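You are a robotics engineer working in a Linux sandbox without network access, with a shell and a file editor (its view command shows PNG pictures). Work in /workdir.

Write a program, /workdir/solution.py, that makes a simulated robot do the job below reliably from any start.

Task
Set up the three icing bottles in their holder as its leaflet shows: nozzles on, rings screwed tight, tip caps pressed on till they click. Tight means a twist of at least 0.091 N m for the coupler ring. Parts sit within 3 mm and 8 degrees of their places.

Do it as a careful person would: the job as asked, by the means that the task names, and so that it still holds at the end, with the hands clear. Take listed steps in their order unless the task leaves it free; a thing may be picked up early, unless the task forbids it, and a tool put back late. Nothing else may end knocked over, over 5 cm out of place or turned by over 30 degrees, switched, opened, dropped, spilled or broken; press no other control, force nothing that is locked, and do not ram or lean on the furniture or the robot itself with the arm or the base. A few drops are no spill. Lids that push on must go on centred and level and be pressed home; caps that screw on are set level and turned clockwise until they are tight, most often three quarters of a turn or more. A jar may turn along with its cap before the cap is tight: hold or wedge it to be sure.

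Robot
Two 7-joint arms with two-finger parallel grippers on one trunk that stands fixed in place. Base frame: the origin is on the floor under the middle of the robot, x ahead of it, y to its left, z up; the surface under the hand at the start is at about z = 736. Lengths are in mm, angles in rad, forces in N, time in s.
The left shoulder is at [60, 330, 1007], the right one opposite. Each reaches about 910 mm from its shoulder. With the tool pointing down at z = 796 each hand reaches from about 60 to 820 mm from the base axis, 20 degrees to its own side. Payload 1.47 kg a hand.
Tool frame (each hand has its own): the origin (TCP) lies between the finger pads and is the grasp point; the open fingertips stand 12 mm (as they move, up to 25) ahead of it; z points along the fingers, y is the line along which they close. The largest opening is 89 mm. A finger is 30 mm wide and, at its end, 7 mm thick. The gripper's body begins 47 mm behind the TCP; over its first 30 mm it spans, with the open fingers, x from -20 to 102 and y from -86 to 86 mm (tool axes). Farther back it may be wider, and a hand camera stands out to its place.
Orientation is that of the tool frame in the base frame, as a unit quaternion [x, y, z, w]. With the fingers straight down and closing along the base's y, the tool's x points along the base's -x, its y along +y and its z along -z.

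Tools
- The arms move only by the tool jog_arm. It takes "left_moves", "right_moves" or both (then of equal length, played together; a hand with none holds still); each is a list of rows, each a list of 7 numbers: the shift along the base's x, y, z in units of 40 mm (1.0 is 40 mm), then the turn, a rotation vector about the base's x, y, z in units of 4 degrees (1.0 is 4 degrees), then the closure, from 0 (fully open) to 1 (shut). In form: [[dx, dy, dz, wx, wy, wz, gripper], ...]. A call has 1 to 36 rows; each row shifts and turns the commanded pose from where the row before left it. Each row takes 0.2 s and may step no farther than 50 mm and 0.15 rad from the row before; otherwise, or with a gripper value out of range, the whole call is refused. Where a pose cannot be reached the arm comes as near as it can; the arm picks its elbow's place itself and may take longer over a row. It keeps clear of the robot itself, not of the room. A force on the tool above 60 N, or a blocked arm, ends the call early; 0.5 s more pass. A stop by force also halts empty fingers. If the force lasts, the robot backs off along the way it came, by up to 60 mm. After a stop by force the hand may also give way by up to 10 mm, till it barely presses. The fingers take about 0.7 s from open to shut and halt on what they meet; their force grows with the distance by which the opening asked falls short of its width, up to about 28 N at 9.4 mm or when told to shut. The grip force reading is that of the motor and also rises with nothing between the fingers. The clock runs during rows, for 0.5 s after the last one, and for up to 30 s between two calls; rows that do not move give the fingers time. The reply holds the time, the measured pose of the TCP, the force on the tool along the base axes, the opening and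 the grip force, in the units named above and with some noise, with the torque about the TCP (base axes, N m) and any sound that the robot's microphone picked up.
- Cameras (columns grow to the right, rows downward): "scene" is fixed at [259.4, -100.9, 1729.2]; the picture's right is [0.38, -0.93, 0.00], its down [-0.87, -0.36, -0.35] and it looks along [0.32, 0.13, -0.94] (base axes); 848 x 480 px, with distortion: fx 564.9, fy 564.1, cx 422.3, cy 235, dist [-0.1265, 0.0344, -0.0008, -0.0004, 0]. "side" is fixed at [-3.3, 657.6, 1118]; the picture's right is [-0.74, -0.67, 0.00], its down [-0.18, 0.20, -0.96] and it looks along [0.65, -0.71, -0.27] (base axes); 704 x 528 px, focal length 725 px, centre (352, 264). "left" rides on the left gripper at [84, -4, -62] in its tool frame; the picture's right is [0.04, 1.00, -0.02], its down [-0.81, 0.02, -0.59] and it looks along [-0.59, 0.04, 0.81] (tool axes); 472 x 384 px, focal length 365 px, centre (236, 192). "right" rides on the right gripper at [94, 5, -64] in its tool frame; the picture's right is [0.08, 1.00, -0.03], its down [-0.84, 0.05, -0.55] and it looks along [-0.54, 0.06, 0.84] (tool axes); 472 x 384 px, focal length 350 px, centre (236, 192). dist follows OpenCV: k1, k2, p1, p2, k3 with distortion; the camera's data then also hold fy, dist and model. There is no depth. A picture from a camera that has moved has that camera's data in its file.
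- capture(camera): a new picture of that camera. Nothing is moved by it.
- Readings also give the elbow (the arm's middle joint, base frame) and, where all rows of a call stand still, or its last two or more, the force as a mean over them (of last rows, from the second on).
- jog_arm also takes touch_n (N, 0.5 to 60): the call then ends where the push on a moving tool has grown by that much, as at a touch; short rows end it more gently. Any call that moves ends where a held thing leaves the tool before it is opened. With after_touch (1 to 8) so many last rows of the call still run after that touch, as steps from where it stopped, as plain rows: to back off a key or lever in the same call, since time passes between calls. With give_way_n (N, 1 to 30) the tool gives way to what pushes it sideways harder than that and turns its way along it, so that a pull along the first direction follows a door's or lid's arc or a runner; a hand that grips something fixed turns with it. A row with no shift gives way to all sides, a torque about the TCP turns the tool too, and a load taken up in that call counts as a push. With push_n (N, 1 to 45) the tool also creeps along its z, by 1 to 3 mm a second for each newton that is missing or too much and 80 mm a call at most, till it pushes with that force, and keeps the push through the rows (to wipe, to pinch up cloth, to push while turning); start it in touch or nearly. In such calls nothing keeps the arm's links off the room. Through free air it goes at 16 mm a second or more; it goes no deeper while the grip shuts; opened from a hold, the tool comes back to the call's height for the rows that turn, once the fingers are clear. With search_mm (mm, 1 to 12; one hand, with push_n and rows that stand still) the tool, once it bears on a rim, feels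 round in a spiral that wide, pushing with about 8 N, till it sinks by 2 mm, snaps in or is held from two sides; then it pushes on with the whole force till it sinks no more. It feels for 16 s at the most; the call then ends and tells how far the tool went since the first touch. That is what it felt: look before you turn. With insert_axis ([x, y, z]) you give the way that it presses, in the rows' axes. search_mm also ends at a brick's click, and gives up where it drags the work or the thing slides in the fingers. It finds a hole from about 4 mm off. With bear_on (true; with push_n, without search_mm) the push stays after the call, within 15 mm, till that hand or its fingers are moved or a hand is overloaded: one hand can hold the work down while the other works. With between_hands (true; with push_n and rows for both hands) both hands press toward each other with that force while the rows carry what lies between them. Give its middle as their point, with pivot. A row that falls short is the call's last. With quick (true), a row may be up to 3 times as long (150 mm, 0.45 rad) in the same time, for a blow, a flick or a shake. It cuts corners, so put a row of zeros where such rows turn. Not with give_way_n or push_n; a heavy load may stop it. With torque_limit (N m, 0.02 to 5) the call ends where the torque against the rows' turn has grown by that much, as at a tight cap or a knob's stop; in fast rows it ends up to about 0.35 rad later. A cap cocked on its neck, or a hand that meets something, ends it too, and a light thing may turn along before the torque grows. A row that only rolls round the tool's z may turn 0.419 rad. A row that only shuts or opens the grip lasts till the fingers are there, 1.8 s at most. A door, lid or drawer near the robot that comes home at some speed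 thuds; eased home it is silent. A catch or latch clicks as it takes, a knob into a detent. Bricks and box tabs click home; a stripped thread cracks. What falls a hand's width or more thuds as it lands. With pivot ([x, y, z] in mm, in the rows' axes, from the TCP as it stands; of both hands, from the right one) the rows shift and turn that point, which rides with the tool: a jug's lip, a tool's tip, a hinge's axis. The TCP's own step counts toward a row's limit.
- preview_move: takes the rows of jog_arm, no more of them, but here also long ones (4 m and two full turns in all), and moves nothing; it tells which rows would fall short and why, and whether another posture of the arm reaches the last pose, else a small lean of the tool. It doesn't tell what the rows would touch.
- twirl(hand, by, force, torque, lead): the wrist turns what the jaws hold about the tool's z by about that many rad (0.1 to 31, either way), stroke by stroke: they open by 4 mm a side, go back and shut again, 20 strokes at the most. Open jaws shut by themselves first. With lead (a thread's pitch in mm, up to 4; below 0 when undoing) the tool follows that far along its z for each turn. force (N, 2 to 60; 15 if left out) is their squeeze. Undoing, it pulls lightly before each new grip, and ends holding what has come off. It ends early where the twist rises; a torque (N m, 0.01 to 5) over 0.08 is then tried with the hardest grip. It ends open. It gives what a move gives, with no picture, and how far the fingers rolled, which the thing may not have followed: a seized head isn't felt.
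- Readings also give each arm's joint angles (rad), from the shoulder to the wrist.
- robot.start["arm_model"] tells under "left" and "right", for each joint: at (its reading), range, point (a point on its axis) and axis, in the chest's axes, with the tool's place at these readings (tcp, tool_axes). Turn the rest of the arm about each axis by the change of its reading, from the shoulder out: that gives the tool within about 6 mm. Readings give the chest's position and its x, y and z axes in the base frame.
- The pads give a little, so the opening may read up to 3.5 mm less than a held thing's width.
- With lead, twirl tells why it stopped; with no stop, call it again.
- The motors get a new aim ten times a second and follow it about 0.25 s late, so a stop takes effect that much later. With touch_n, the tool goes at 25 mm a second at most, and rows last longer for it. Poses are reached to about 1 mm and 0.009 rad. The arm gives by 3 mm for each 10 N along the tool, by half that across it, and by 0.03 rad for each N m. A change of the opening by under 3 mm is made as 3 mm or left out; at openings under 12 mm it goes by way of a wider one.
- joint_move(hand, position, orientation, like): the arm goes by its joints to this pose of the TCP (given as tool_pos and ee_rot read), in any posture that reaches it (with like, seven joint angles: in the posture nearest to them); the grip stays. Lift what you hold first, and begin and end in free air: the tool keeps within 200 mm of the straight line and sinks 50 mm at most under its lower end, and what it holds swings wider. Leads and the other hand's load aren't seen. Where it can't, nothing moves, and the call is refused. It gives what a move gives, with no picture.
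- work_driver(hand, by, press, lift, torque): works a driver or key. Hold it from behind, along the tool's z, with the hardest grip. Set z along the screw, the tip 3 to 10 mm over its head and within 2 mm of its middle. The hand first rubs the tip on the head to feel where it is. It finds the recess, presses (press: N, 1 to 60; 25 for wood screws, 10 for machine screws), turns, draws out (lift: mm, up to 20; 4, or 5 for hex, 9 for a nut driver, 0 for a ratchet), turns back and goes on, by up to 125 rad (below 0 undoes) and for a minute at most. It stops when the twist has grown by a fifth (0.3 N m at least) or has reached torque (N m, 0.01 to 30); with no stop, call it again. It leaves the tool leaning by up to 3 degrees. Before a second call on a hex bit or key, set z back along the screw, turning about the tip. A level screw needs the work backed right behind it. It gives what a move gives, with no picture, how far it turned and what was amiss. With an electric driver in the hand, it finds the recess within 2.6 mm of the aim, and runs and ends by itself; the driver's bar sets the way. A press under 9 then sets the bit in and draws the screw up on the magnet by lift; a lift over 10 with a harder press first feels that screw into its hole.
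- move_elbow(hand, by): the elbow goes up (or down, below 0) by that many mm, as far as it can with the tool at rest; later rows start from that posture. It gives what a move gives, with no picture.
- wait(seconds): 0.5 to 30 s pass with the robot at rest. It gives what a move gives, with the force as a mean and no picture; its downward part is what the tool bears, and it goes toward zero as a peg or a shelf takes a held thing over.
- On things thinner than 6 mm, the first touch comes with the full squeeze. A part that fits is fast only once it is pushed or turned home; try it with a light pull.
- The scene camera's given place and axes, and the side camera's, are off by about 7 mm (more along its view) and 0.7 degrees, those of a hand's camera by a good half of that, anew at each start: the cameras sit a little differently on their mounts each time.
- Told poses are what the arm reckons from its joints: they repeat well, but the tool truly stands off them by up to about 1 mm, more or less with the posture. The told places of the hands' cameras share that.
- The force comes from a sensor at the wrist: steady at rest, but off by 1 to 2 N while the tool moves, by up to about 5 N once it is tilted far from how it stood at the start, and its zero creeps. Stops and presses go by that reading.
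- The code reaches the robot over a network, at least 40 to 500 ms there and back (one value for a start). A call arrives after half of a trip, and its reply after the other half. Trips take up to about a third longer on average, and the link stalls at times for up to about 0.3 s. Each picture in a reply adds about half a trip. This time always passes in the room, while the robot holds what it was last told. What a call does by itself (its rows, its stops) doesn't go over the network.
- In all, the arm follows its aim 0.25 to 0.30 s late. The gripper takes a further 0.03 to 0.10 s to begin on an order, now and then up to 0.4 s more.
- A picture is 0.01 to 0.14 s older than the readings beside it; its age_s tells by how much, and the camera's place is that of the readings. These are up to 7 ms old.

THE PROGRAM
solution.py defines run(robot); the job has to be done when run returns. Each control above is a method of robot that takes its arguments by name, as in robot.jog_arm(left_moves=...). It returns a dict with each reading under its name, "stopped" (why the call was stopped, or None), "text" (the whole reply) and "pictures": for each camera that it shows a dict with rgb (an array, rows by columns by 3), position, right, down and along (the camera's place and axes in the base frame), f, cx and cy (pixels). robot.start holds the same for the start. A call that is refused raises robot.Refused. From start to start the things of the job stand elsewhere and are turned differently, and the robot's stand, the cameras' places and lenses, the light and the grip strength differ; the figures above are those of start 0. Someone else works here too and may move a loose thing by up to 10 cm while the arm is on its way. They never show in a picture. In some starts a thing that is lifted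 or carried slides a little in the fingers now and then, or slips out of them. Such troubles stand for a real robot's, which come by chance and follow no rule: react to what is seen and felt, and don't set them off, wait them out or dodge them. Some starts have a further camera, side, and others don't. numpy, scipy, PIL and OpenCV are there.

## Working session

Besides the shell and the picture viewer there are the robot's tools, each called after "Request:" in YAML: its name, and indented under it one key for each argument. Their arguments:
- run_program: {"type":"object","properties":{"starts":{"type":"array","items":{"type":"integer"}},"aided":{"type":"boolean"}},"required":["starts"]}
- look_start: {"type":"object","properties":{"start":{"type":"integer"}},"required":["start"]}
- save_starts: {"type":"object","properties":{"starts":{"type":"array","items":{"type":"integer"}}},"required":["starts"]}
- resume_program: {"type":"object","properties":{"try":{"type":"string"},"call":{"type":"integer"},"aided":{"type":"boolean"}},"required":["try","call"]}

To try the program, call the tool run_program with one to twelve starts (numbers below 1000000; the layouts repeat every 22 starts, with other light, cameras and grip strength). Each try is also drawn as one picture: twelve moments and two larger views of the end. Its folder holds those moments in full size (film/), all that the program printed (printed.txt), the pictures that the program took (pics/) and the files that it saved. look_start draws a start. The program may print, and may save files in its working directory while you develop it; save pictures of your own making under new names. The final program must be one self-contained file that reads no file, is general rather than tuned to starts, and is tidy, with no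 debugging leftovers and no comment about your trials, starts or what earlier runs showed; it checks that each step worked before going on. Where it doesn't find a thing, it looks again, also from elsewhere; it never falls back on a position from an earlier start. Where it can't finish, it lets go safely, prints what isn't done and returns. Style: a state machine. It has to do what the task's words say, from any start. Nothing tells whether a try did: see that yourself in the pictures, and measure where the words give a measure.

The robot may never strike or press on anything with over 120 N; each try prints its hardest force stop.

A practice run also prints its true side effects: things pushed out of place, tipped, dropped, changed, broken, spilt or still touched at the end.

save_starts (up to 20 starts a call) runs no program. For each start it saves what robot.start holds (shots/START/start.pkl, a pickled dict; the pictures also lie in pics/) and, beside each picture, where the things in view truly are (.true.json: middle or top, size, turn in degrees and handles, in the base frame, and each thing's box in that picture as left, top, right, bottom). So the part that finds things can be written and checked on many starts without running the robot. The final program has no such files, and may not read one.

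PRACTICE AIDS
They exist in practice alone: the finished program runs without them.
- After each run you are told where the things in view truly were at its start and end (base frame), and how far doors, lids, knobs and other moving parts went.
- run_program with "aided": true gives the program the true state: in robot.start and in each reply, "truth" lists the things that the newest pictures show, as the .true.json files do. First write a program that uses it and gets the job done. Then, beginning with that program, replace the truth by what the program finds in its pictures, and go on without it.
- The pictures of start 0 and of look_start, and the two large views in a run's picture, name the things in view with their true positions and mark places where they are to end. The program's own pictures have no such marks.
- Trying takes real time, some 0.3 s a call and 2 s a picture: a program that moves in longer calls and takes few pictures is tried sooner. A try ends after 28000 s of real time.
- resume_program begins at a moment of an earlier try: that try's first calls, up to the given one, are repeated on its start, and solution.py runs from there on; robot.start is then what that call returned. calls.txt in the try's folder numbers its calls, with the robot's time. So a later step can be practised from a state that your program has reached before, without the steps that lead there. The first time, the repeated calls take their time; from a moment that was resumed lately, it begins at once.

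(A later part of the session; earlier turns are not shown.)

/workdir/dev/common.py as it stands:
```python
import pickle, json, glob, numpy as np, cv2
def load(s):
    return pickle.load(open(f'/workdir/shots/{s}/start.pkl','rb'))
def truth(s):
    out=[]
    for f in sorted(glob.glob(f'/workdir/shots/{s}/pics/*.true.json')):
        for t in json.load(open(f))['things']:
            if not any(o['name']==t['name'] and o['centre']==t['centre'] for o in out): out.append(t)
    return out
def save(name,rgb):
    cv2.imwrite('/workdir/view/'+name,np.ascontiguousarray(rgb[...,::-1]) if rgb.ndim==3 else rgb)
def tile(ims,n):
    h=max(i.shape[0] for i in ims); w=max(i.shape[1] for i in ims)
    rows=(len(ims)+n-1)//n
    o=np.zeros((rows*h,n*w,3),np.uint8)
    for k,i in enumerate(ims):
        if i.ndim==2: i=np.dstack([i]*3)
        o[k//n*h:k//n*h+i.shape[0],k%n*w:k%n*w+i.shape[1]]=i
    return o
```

View /workdir/view/scenes0.png

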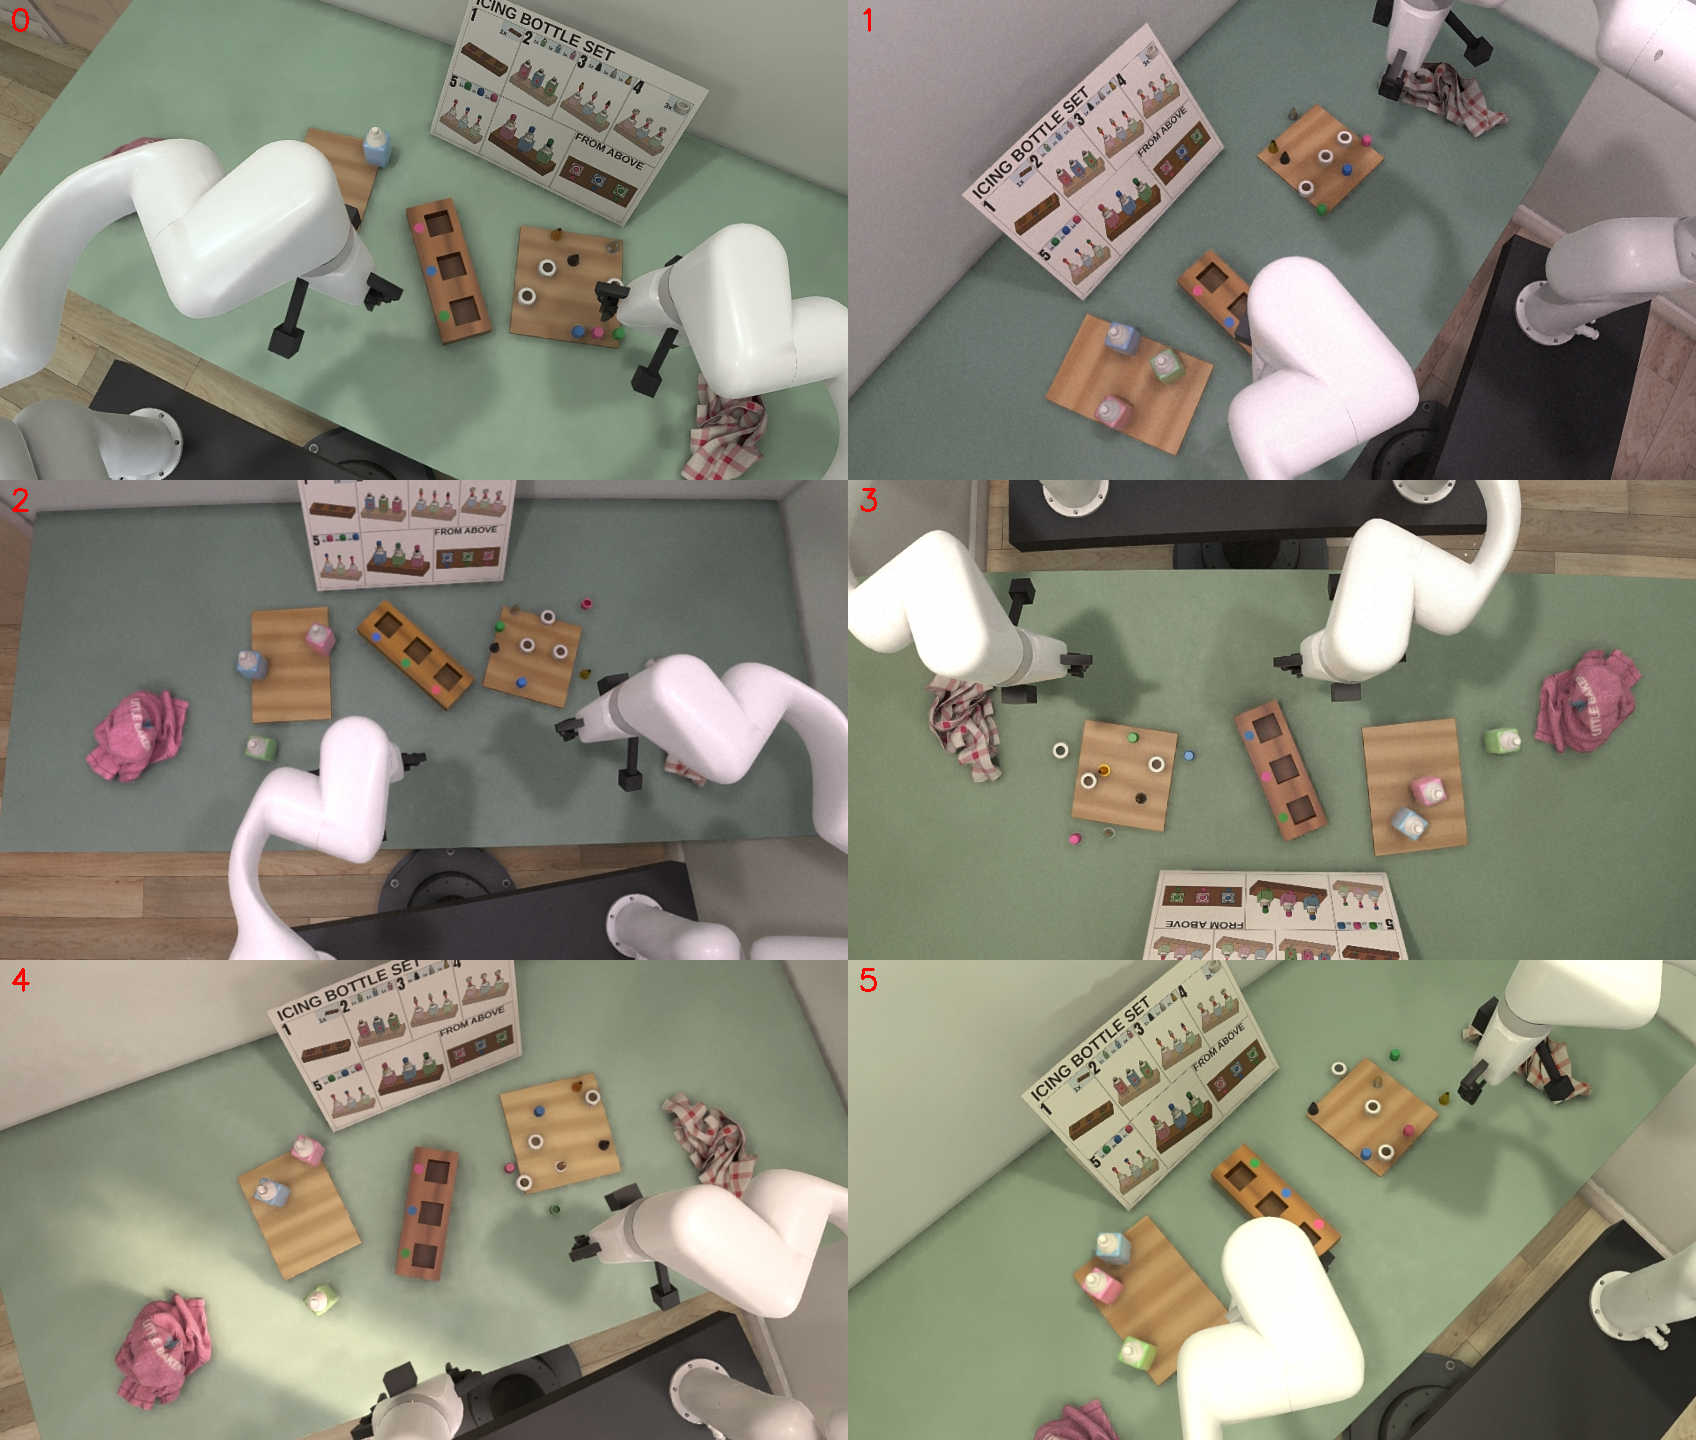

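View /workdir/view/scenes1.png

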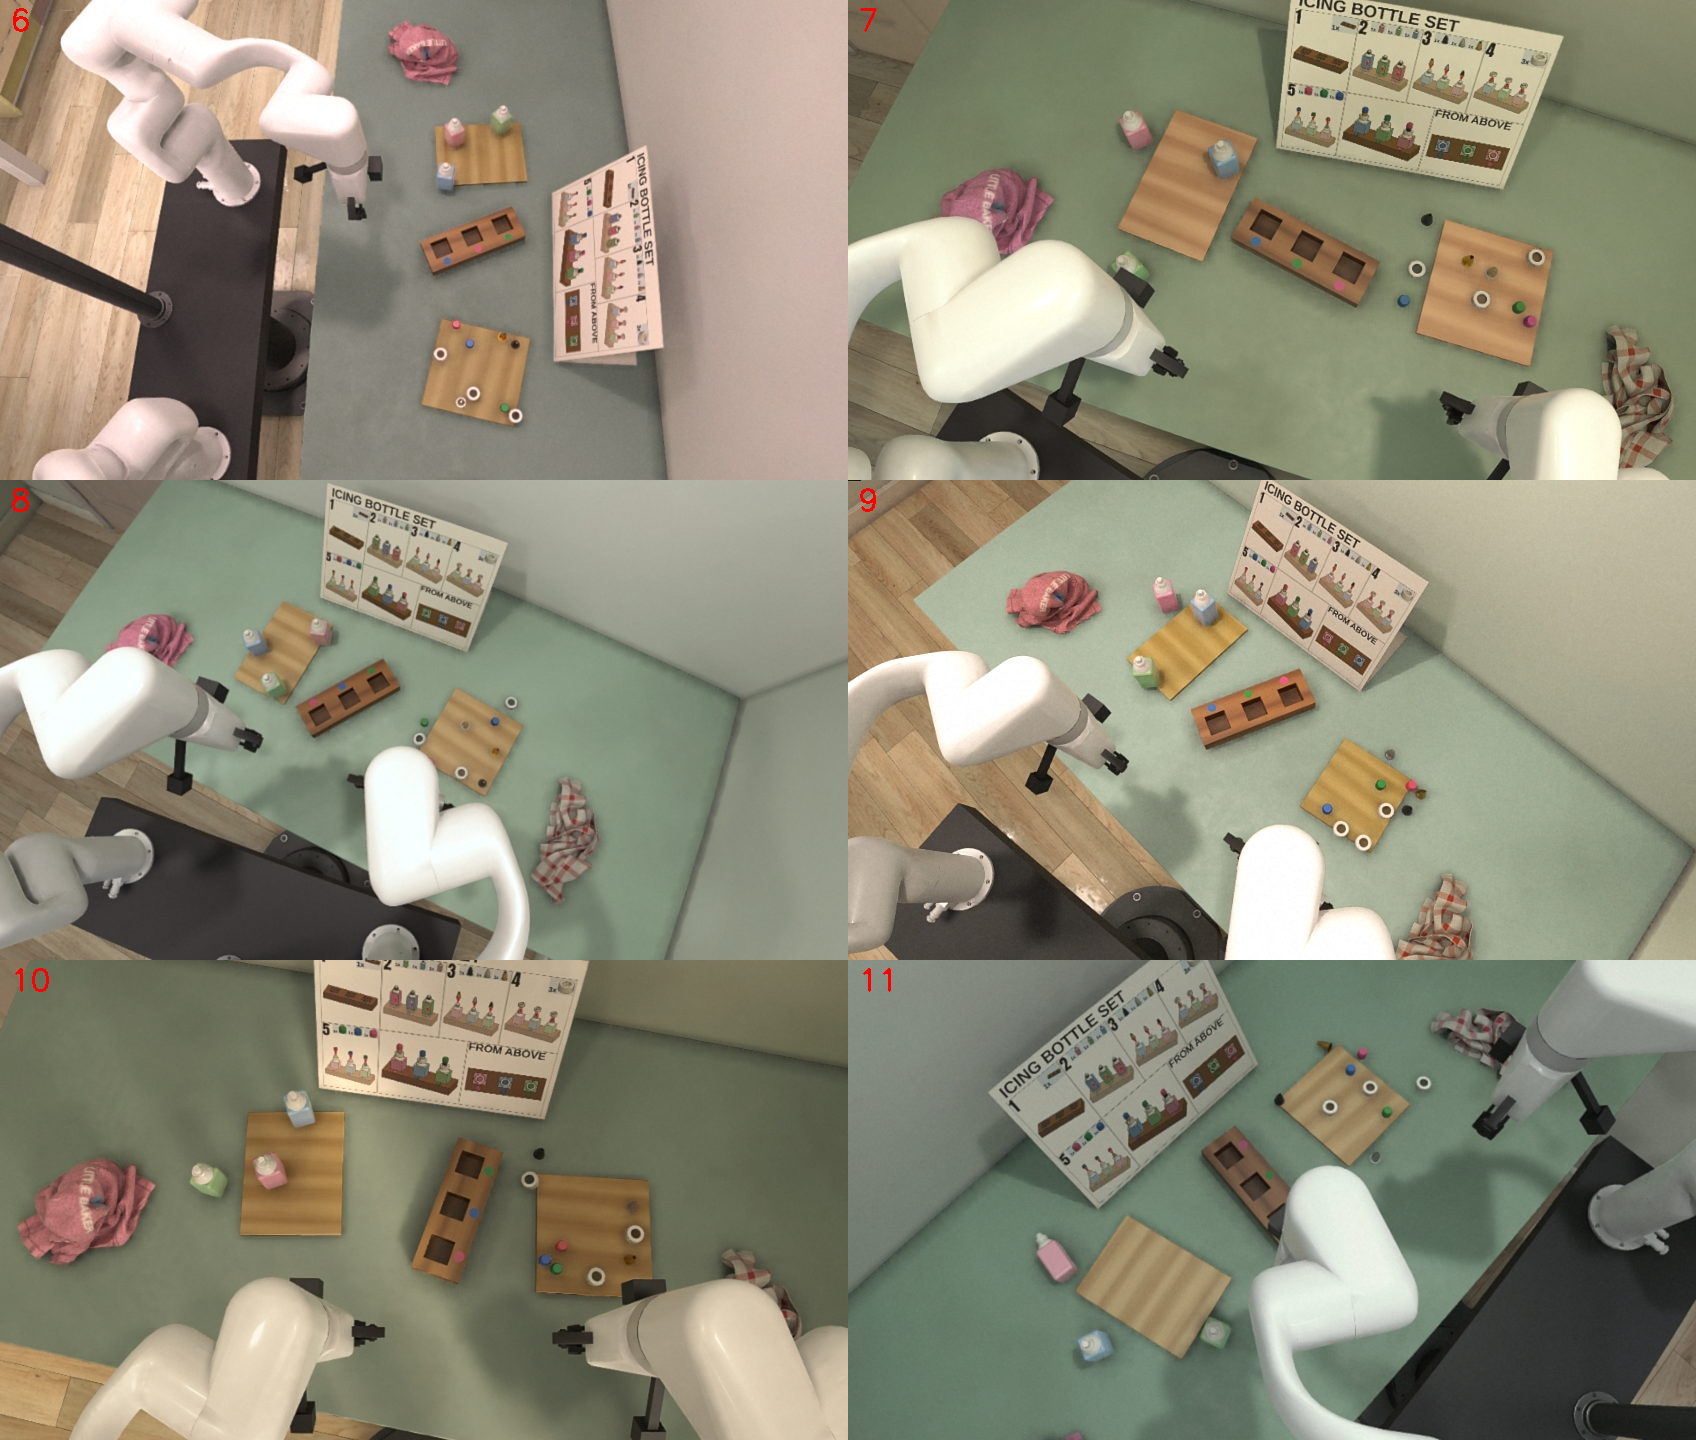

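View /workdir/view/scenes2.png

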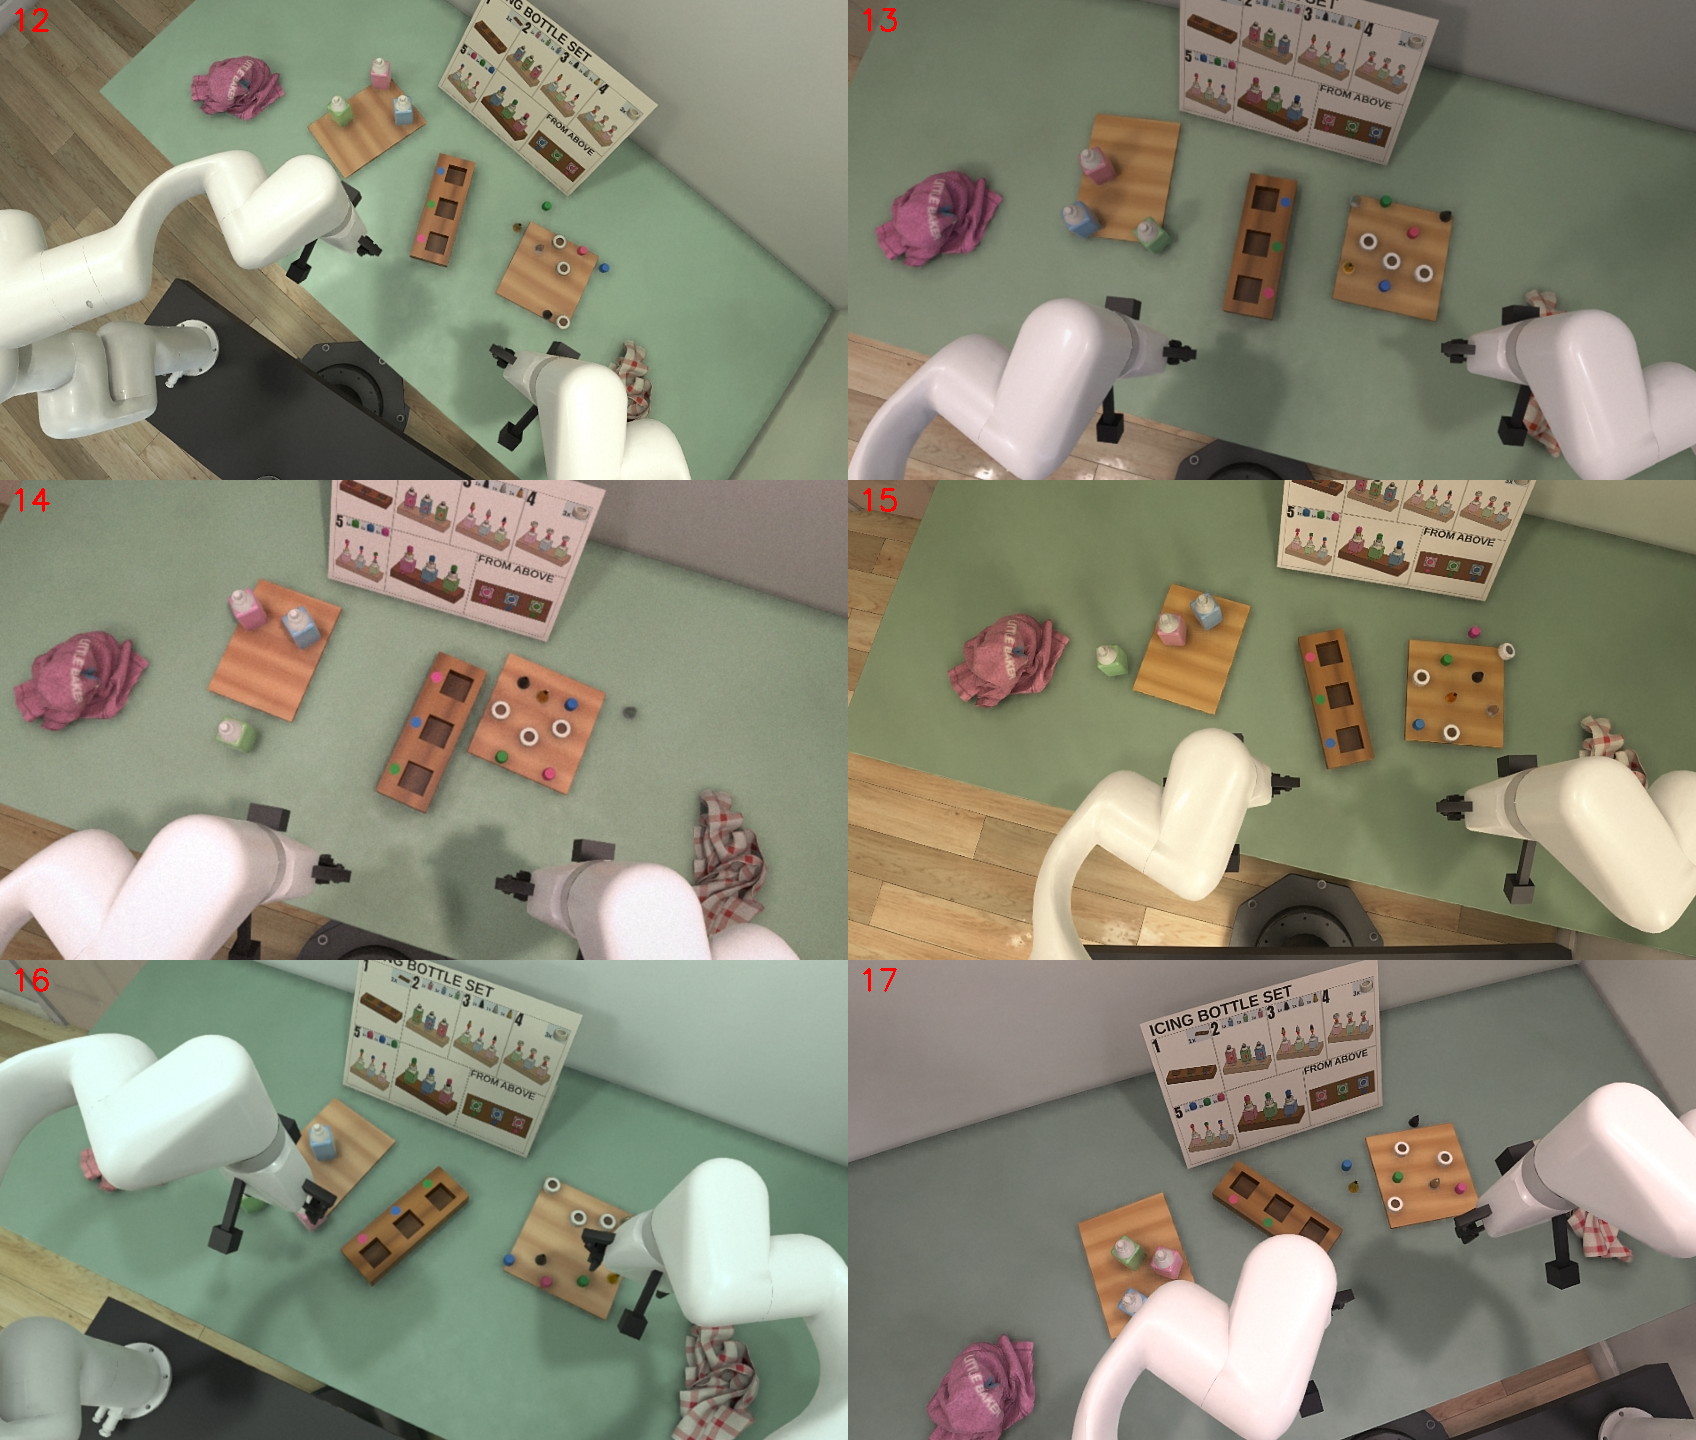

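View /workdir/view/scenes3.png

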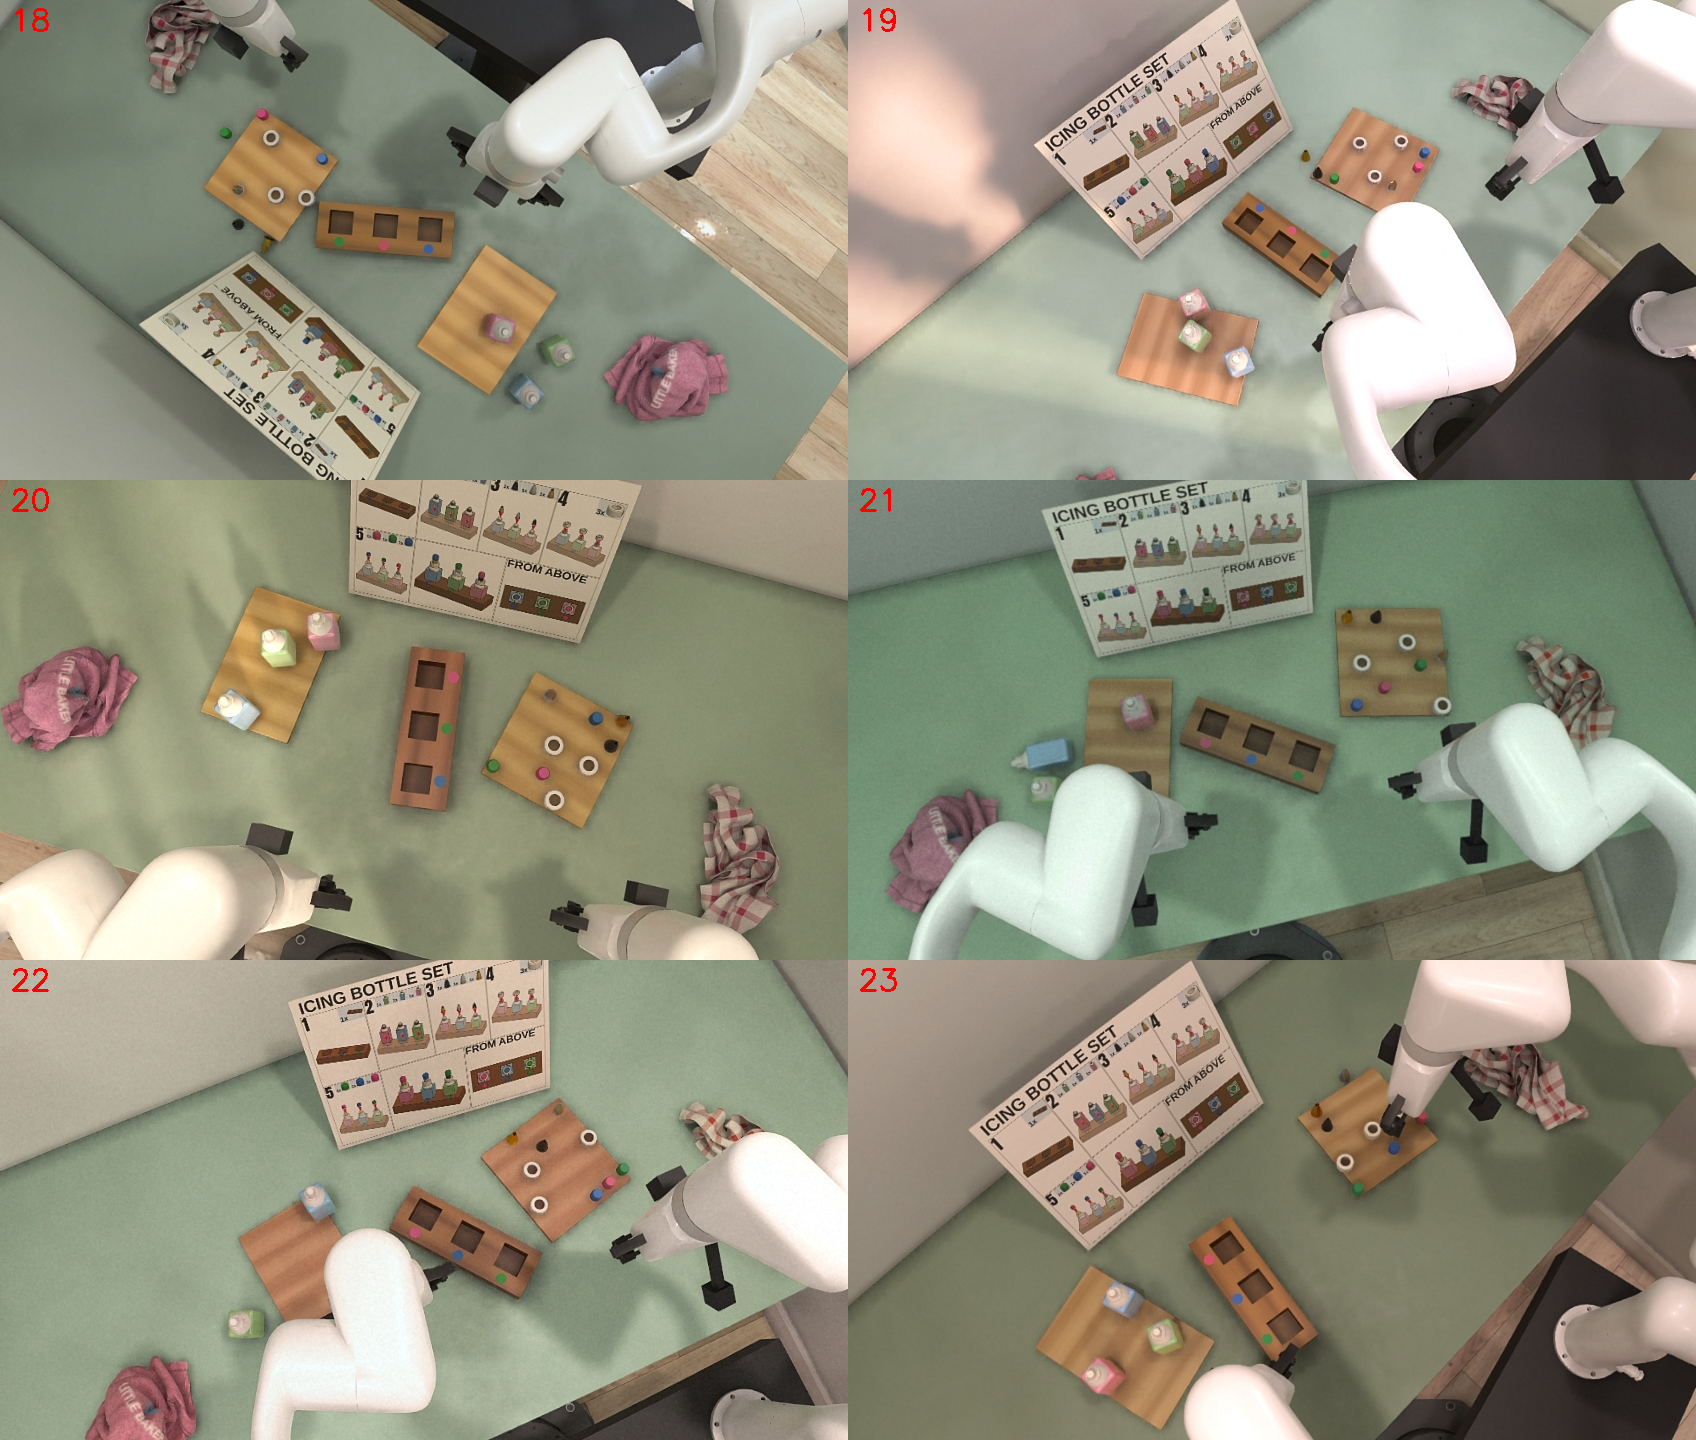

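```bash
cd /workdir/dev; python3 -c "
from common import *
import collections
sz=collections.defaultdict(list)
for s in range(40):
    t=truth(s)
    h=[o for o in t if o['name']=='bottle holder'][0]
    print(s,'holder',h['centre'],h['size'],h['yaw'],h['foot_top_z'],[(o['name'],o['tilt'],o['size'],o['foot_top_z'],o['centre']) for o in t if o.get('tilt',0)!=0])
    for o in t:
        if 'size' in o and o['tilt']==0: sz[o['name']].append(o['size']+o['centre'])
for k,v in sz.items(): print(k,len(v),np.min(v,0),np.max(v,0))
print(set(k for s in range(40) for o in truth(s) for k in o), set(o['name'] for s in range(40) for o in truth(s)))
"
```

```text
0 holder [547.0, -21.0, 753.0] [256.0, 88.0, 35.0] -142.0 [736.0, 771.0] []
1 holder [585.0, -81.0, 762.0] [252.0, 87.0, 34.0] 161.0 [745.0, 779.0] []
2 holder [693.0, 21.0, 750.0] [262.0, 90.0, 36.0] -142.0 [732.0, 768.0] [('pink tip cap', 180, [21.0, 21.0, 19.0], [732.0, 751.0], [752.0, -378.0, 742.0])]
3 holder [613.0, 32.0, 753.0] [244.0, 84.0, 33.0] 20.0 [736.0, 770.0] []
4 holder [603.0, 14.0, 753.0] [253.0, 87.0, 34.0] 147.0 [736.0, 770.0] [('green tip cap', 180, [20.0, 20.0, 18.0], [736.0, 754.0], [504.0, -221.0, 745.0])]
5 holder [618.0, 20.0, 748.0] [255.0, 88.0, 35.0] 3.0 [730.0, 765.0] []
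6 holder [665.0, 162.0, 762.0] [241.0, 83.0, 33.0] 22.0 [746.0, 779.0] []
7 holder [634.0, 88.0, 755.0] [244.0, 84.0, 33.0] -88.0 [739.0, 772.0] []
8 holder [586.0, -50.0, 749.0] [246.0, 85.0, 33.0] 138.0 [732.0, 765.0] [('coupler ring', 21, [30.0, 30.0, 15.0], [730.0, 758.0], [540.0, -249.0, 744.0])]
9 holder [716.0, 55.0, 756.0] [265.0, 91.0, 36.0] 148.0 [737.0, 774.0] []
10 holder [651.0, -28.0, 755.0] [242.0, 83.0, 33.0] -20.0 [738.0, 771.0] [('coupler ring', 19, [30.0, 30.0, 15.0], [737.0, 763.0], [707.0, -156.0, 750.0])]
11 holder [605.0, 76.0, 749.0] [234.0, 81.0, 32.0] -9.0 [733.0, 765.0] [('star nozzle', 102, [20.0, 20.0, 30.0], [723.0, 757.0], [709.0, -238.0, 740.0]), ('pink icing bottle', 90, [39.0, 39.0, 96.0], [733.0, 773.0], [792.0, 415.0, 753.0])]
12 holder [638.0, 25.0, 758.0] [251.0, 86.0, 34.0] -163.0 [741.0, 775.0] []
13 holder [651.0, -8.0, 767.0] [259.0, 89.0, 35.0] -5.0 [749.0, 784.0] []
14 holder [620.0, -50.0, 751.0] [265.0, 91.0, 36.0] 166.0 [733.0, 769.0] []
15 holder [623.0, -38.0, 764.0] [252.0, 87.0, 34.0] -168.0 [747.0, 781.0] [('coupler ring', 26, [31.0, 31.0, 15.0], [744.0, 776.0], [716.0, -374.0, 760.0])]
16 holder [508.0, 15.0, 747.0] [248.0, 85.0, 34.0] 156.0 [730.0, 764.0] []
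17 holder [638.0, 140.0, 757.0] [241.0, 83.0, 33.0] -142.0 [740.0, 773.0] []
18 holder [588.0, 12.0, 757.0] [254.0, 87.0, 35.0] 118.0 [740.0, 774.0] [('star nozzle', 102, [22.0, 22.0, 33.0], [730.0, 763.0], [739.0, -165.0, 747.0])]
19 holder [645.0, 123.0, 756.0] [239.0, 82.0, 33.0] 13.0 [740.0, 773.0] []
20 holder [644.0, -53.0, 762.0] [266.0, 92.0, 36.0] 6.0 [744.0, 780.0] []
21 holder [599.0, -18.0, 754.0] [262.0, 90.0, 36.0] -116.0 [737.0, 772.0] [('blue icing bottle', 90, [44.0, 44.0, 107.0], [737.0, 781.0], [614.0, 369.0, 759.0])]
22 holder [547.0, -21.0, 753.0] [256.0, 88.0, 35.0] -142.0 [736.0, 771.0] []
23 holder [585.0, -81.0, 762.0] [252.0, 87.0, 34.0] 161.0 [745.0, 779.0] []
24 holder [693.0, 21.0, 750.0] [262.0, 90.0, 36.0] -142.0 [732.0, 768.0] [('pink tip cap', 180, [21.0, 21.0, 19.0], [732.0, 751.0], [746.0, -387.0, 742.0])]
25 holder [613.0, 32.0, 753.0] [244.0, 84.0, 33.0] 20.0 [736.0, 770.0] []
26 holder [603.0, 14.0, 753.0] [253.0, 87.0, 34.0] 147.0 [736.0, 770.0] [('green tip cap', 90, [20.0, 20.0, 18.0], [733.0, 758.0], [488.0, -223.0, 746.0])]
27 holder [618.0, 20.0, 748.0] [255.0, 88.0, 35.0] 3.0 [730.0, 765.0] []
28 holder [665.0, 162.0, 762.0] [241.0, 83.0, 33.0] 22.0 [746.0, 779.0] []
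29 holder [634.0, 88.0, 755.0] [244.0, 84.0, 33.0] -88.0 [739.0, 772.0] []
30 holder [586.0, -50.0, 749.0] [246.0, 85.0, 33.0] 138.0 [732.0, 765.0] [('coupler ring', 21, [30.0, 30.0, 15.0], [730.0, 758.0], [540.0, -249.0, 744.0])]
31 holder [716.0, 55.0, 756.0] [265.0, 91.0, 36.0] 148.0 [737.0, 774.0] []
32 holder [651.0, -28.0, 755.0] [242.0, 83.0, 33.0] -20.0 [738.0, 771.0] [('coupler ring', 18, [30.0, 30.0, 15.0], [737.0, 763.0], [707.0, -155.0, 750.0])]
33 holder [605.0, 76.0, 749.0] [234.0, 81.0, 32.0] -9.0 [733.0, 765.0] [('star nozzle', 102, [20.0, 20.0, 30.0], [725.0, 755.0], [706.0, -232.0, 740.0]), ('pink icing bottle', 90, [39.0, 39.0, 96.0], [733.0, 773.0], [792.0, 416.0, 753.0])]
34 holder [638.0, 25.0, 758.0] [251.0, 86.0, 34.0] -163.0 [741.0, 775.0] []
35 holder [651.0, -8.0, 767.0] [259.0, 89.0, 35.0] -5.0 [749.0, 784.0] []
36 holder [620.0, -50.0, 751.0] [265.0, 91.0, 36.0] 166.0 [733.0, 769.0] []
37 holder [623.0, -38.0, 764.0] [252.0, 87.0, 34.0] -168.0 [747.0, 781.0] [('coupler ring', 26, [31.0, 31.0, 15.0], [744.0, 776.0], [716.0, -374.0, 760.0])]
38 holder [508.0, 15.0, 747.0] [248.0, 85.0, 34.0] 156.0 [730.0, 764.0] []
39 holder [638.0, 140.0, 757.0] [241.0, 83.0, 33.0] -142.0 [740.0, 773.0] []
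bottle holder 40 [234.  81.  32. 508. -81. 747.] [266.  92.  36. 716. 162. 767.]
pink icing bottle 38 [ 40.  40.  98. 450.  69. 789.] [ 45.  45. 109. 835. 464. 810.]
star nozzle 37 [  21.   21.   31.  563. -430.  747.] [ 23.  23.  34. 831. -22. 774.]
blue icing bottle 39 [ 39.  39.  96. 520.  57. 781.] [ 45.  45. 109. 847. 472. 810.]
writing nozzle 40 [  20.   20.   30.  480. -520.  748.] [  23.   23.   34.  807. -117.  774.]
green icing bottle 40 [ 39.  39.  96. 437.  65. 781.] [ 45.  45. 109. 747. 480. 810.]
leaf nozzle 40 [  20.   20.   30.  484. -421.  754.] [ 23.  23.  34. 826. -31. 774.]
coupler ring 114 [  29.   29.   14.  492. -505.  738.] [ 33.  33.  16. 829. -81. 765.]
pink tip cap 38 [  19.   19.   17.  493. -521.  742.] [ 21.  21.  19. 769. -42. 767.]
blue tip cap 40 [  19.   19.   17.  520. -440.  745.] [ 21.  21.  19. 727. -23. 767.]
green tip cap 38 [  19.   19.   17.  521. -386.  740.] [ 21.  21.  19. 781. -48. 767.]
nozzle board 38 [ 176.  185.    7.  576. -450.  734.] [ 205.  216.    9.  739. -143.  753.]
bottle board 32 [157. 227.   7. 578. 116. 734.] [178. 259.   9. 764. 414. 753.]
bottle leaflet 1 [420. 193. 265. 839.  61. 863.] [420. 193. 265. 839.  61. 863.]
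{'yaw', 'centre', 'size', 'name', 'corners', 'box', 'own_corners', 'foot_top_z', 'top_z', 'tilt', 'lies_open'} {'nozzle board', 'green icing bottle', 'green tip cap', 'bottle board', 'bottle holder', 'pink tip cap', 'tea towel', 'bottle leaflet', 'leaf nozzle', 'coupler ring', 'writing nozzle', 'star nozzle', 'blue icing bottle', 'blue tip cap', 'pink icing bottle'}
```

```bash
cd /workdir/dev; python3 -c "
from common import *
for s in range(40):
    for o in truth(s):
        if o['name']=='bottle leaflet': print(s,o)
im=load(7)['pictures']['scene']['rgb'][0:200,420:730]
save('a.png',cv2.resize(im,None,fx=5,fy=5,interpolation=cv2.INTER_CUBIC))
ims=[]
for s in [1,2,3,11,18,21]:
    im=load(s)['pictures']['side']['rgb'].copy(); cv2.putText(im,str(s),(10,30),0,1,(255,0,0),2); ims.append(im)
save('b.png',tile(ims,3))
for s in range(0,40,3):
    d=load(s)
    for h in ['left','right']:
        p=d['pictures'][h]; print(s,h,np.round(p['position']-d[h+'_tool_pos'],1),p['along'],p['right'],p['f'],p['rgb'].shape,d[h+'_ee_rot'],d[h+'_joint angles'])
"
```

```text
38 {'name': 'bottle leaflet', 'centre': [839.0, 61.0, 863.0], 'size': [420.0, 193.0, 265.0], 'yaw': -92.0, 'tilt': 0, 'foot_top_z': [730.0, 996.0], 'box': [42, 269, 397, 384]}
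0 left [-84.5  -4.7  61.8] [ 0.588   0.0419 -0.8078] [-0.0429  0.9988  0.0207] 364.8 (384, 472, 3) [0.0, 1.0, 0.0, 0.0] [0.653, -0.208, 0.021, 1.939, 0.003, 1.41, -2.47]
0 right [-93.3   5.5  62.7] [ 0.5434  0.063  -0.8372] [-0.0757  0.9968  0.0258] 349.7 (384, 472, 3) [0.001, 1.0, 0.0, 0.0] [1.642, -0.661, -1.295, 2.023, -0.646, 1.375, -2.58]
3 left [-89.3   4.2  61. ] [ 0.5267  0.0587 -0.848 ] [0.0033 0.9975 0.071 ] 349.7 (384, 472, 3) [-0.002, 1.0, -0.001, 0.001] [0.424, -0.079, 0.099, 2.021, 0.009, 1.196, -2.618]
3 right [-87.   -5.7  65.4] [ 0.5055 -0.0031 -0.8628] [-0.0085  0.9999 -0.0086] 350.4 (384, 472, 3) [0.0, 1.0, 0.0, 0.001] [1.318, -0.719, -0.995, 2.25, -0.599, 1.375, -2.552]
6 left [-89.4   3.9  64. ] [ 0.5733 -0.0146 -0.8192] [0.0674 0.9973 0.0294] 301.2 (384, 472, 3) [0.0, 1.0, 0.0, 0.0] [0.476, -0.264, -0.07, 2.171, -0.019, 1.234, -2.726]
6 right [-91.8  -1.1  62. ] [ 0.4656  0.0545 -0.8833] [-0.074   0.997   0.0226] 356.4 (384, 472, 3) [0.0, 1.0, 0.0, 0.001] [-0.625, 0.127, -0.044, 1.63, 0.007, 1.384, 2.471]
9 left [-86.1   2.4  60.7] [ 0.4589  0.0248 -0.8881] [-0.0026  0.9997  0.0266] 321.0 (384, 472, 3) [0.0, 1.0, -0.001, 0.0] [0.864, -0.232, -0.4, 2.173, -0.096, 1.183, -2.632]
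9 right [-82.    0.7  59.4] [ 0.5681 -0.054  -0.8212] [ 0.0595  0.9979 -0.0244] 337.1 (384, 472, 3) [0.0, 1.0, 0.0, 0.001] [1.59, -0.592, -0.956, 1.962, -0.475, 1.55, -2.41]
12 left [-90.1  -5.7  66.8] [ 0.5517 -0.0352 -0.8332] [ 0.046   0.9988 -0.0117] 364.1 (384, 472, 3) [0.001, 1.0, 0.0, 0.001] [0.813, -0.152, -0.307, 2.051, -0.049, 1.236, -2.618]
12 right [-93.5   4.6  65.5] [ 0.5543  0.0139 -0.8322] [-0.0736  0.9968 -0.0322] 303.9 (384, 472, 3) [0.0, 1.0, 0.0, 0.0] [1.466, -0.796, -0.915, 2.196, -0.602, 1.515, -2.375]
15 left [-90.4   0.4  63.2] [ 0.4642 -0.0666 -0.8832] [-0.0164  0.9963 -0.0838] 343.2 (384, 472, 3) [0.0, 1.0, 0.0, 0.0] [0.836, -0.138, -0.325, 2.051, -0.047, 1.223, -2.611]
15 right [-87.9   2.2  64.4] [ 0.4948 -0.0693 -0.8662] [ 0.0672  0.9969 -0.0413] 323.1 (384, 472, 3) [0.001, 1.0, -0.002, 0.0] [1.573, -0.689, -0.892, 2.084, -0.518, 1.543, -2.313]
18 left [-88.8   3.9  65.3] [ 0.4858 -0.0131 -0.874 ] [-0.0819  0.9948 -0.0604] 350.4 (384, 472, 3) [0.0, 1.0, 0.0, 0.0] [0.773, -0.136, -0.257, 1.965, -0.035, 1.307, -2.615]
18 right [-84.5  -6.   62.9] [ 0.4916 -0.0232 -0.8705] [ 0.0212  0.9997 -0.0146] 347.2 (384, 472, 3) [0.0, 1.0, -0.001, -0.001] [1.396, -0.595, -1.052, 2.203, -0.531, 1.304, -2.559]
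21 left [-90.3  -6.   64.1] [ 0.4987  0.0543 -0.865 ] [0.0142 0.9974 0.0708] 301.8 (384, 472, 3) [0.0, 1.0, 0.0, 0.0] [0.826, -0.169, -0.319, 1.986, -0.056, 1.319, -2.618]
21 right [-83.3  -1.2  59.9] [ 0.5781  0.0616 -0.8137] [-0.0765  0.9969  0.0212] 339.4 (384, 472, 3) [0.0, 1.0, 0.0, 0.0] [1.403, -0.436, -1.049, 2.124, -0.393, 1.269, -2.621]
24 left [-91.6  -4.1  65.3] [ 0.485   0.0301 -0.874 ] [-0.0253  0.9995  0.0203] 369.7 (384, 472, 3) [0.0, 1.0, 0.0, 0.0] [0.588, -0.12, -0.082, 2.028, -0.01, 1.234, -2.632]
24 right [-87.8   4.9  59.8] [ 0.5186  0.0162 -0.8549] [0.0227 0.9992 0.0326] 316.6 (384, 472, 3) [0.0, 1.0, 0.001, 0.0] [1.731, -0.641, -1.335, 2.005, -0.634, 1.358, -2.538]
27 left [-89.9  -2.7  63.6] [ 0.5778  0.0571 -0.8142] [-0.0886  0.9961  0.0069] 363.6 (384, 472, 3) [0.0, 1.0, 0.0, 0.0] [0.524, -0.08, 0.005, 1.986, 0.0, 1.237, -2.613]
27 right [-90.4   4.1  63.2] [ 0.5509 -0.0154 -0.8344] [0.0923 0.9948 0.0426] 332.7 (384, 472, 3) [0.0, 1.0, -0.001, 0.0] [1.515, -0.641, -1.189, 1.969, -0.593, 1.466, -2.66]
30 left [-90.   -5.4  62.2] [ 0.4807  0.0346 -0.8762] [0.0357 0.9976 0.059 ] 315.1 (384, 472, 3) [0.0, 1.0, 0.0, 0.0] [0.653, -0.209, 0.021, 2.007, 0.005, 1.344, -2.468]
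30 right [-90.    5.1  65. ] [ 0.4924 -0.0312 -0.8698] [ 0.0143  0.9995 -0.0278] 355.9 (384, 472, 3) [0.0, 1.0, 0.0, 0.0] [-1.206, -0.325, 0.791, 2.025, 0.234, 1.354, 2.649]
33 left [-90.7   4.4  65.7] [ 0.5866 -0.0249 -0.8096] [ 0.0056  0.9996 -0.0266] 354.8 (384, 472, 3) [0.0, 1.0, 0.0, 0.0] [1.248, -0.492, -0.712, 2.091, -0.316, 1.443, -2.501]
33 right [-85.    0.1  60.7] [ 0.471   0.0617 -0.88  ] [0.0225 0.9964 0.082 ] 358.7 (384, 472, 3) [0.001, 1.0, -0.001, 0.001] [1.145, -0.368, -0.634, 2.061, -0.22, 1.386, -2.555]
36 left [-90.6  -1.7  61.5] [ 0.5306  0.012  -0.8476] [0.0462 0.998  0.0432] 321.2 (384, 472, 3) [0.0, 1.0, 0.0, 0.0] [1.333, -0.208, -0.846, 1.951, -0.161, 1.332, -2.606]
36 right [-93.7   1.1  64.7] [ 0.5554 -0.0451 -0.8303] [ 0.0322  0.999  -0.0327] 320.2 (384, 472, 3) [0.001, 1.0, 0.0, 0.001] [1.567, -0.695, -0.908, 2.128, -0.532, 1.499, -2.307]
39 left [-89.4  -2.7  62.4] [ 0.5159 -0.0432 -0.8556] [-0.0455  0.996  -0.0778] 318.0 (384, 472, 3) [0.001, 1.0, 0.0, 0.0] [1.239, -0.651, -0.867, 2.244, -0.49, 1.379, -2.557]
39 right [-88.8  -3.1  65.6] [ 0.5815  0.0496 -0.8121] [0.0319 0.996  0.0835] 372.8 (384, 472, 3) [-0.001, 1.0, -0.001, 0.0] [1.161, -0.286, -0.654, 2.135, -0.183, 1.243, -2.557]
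```

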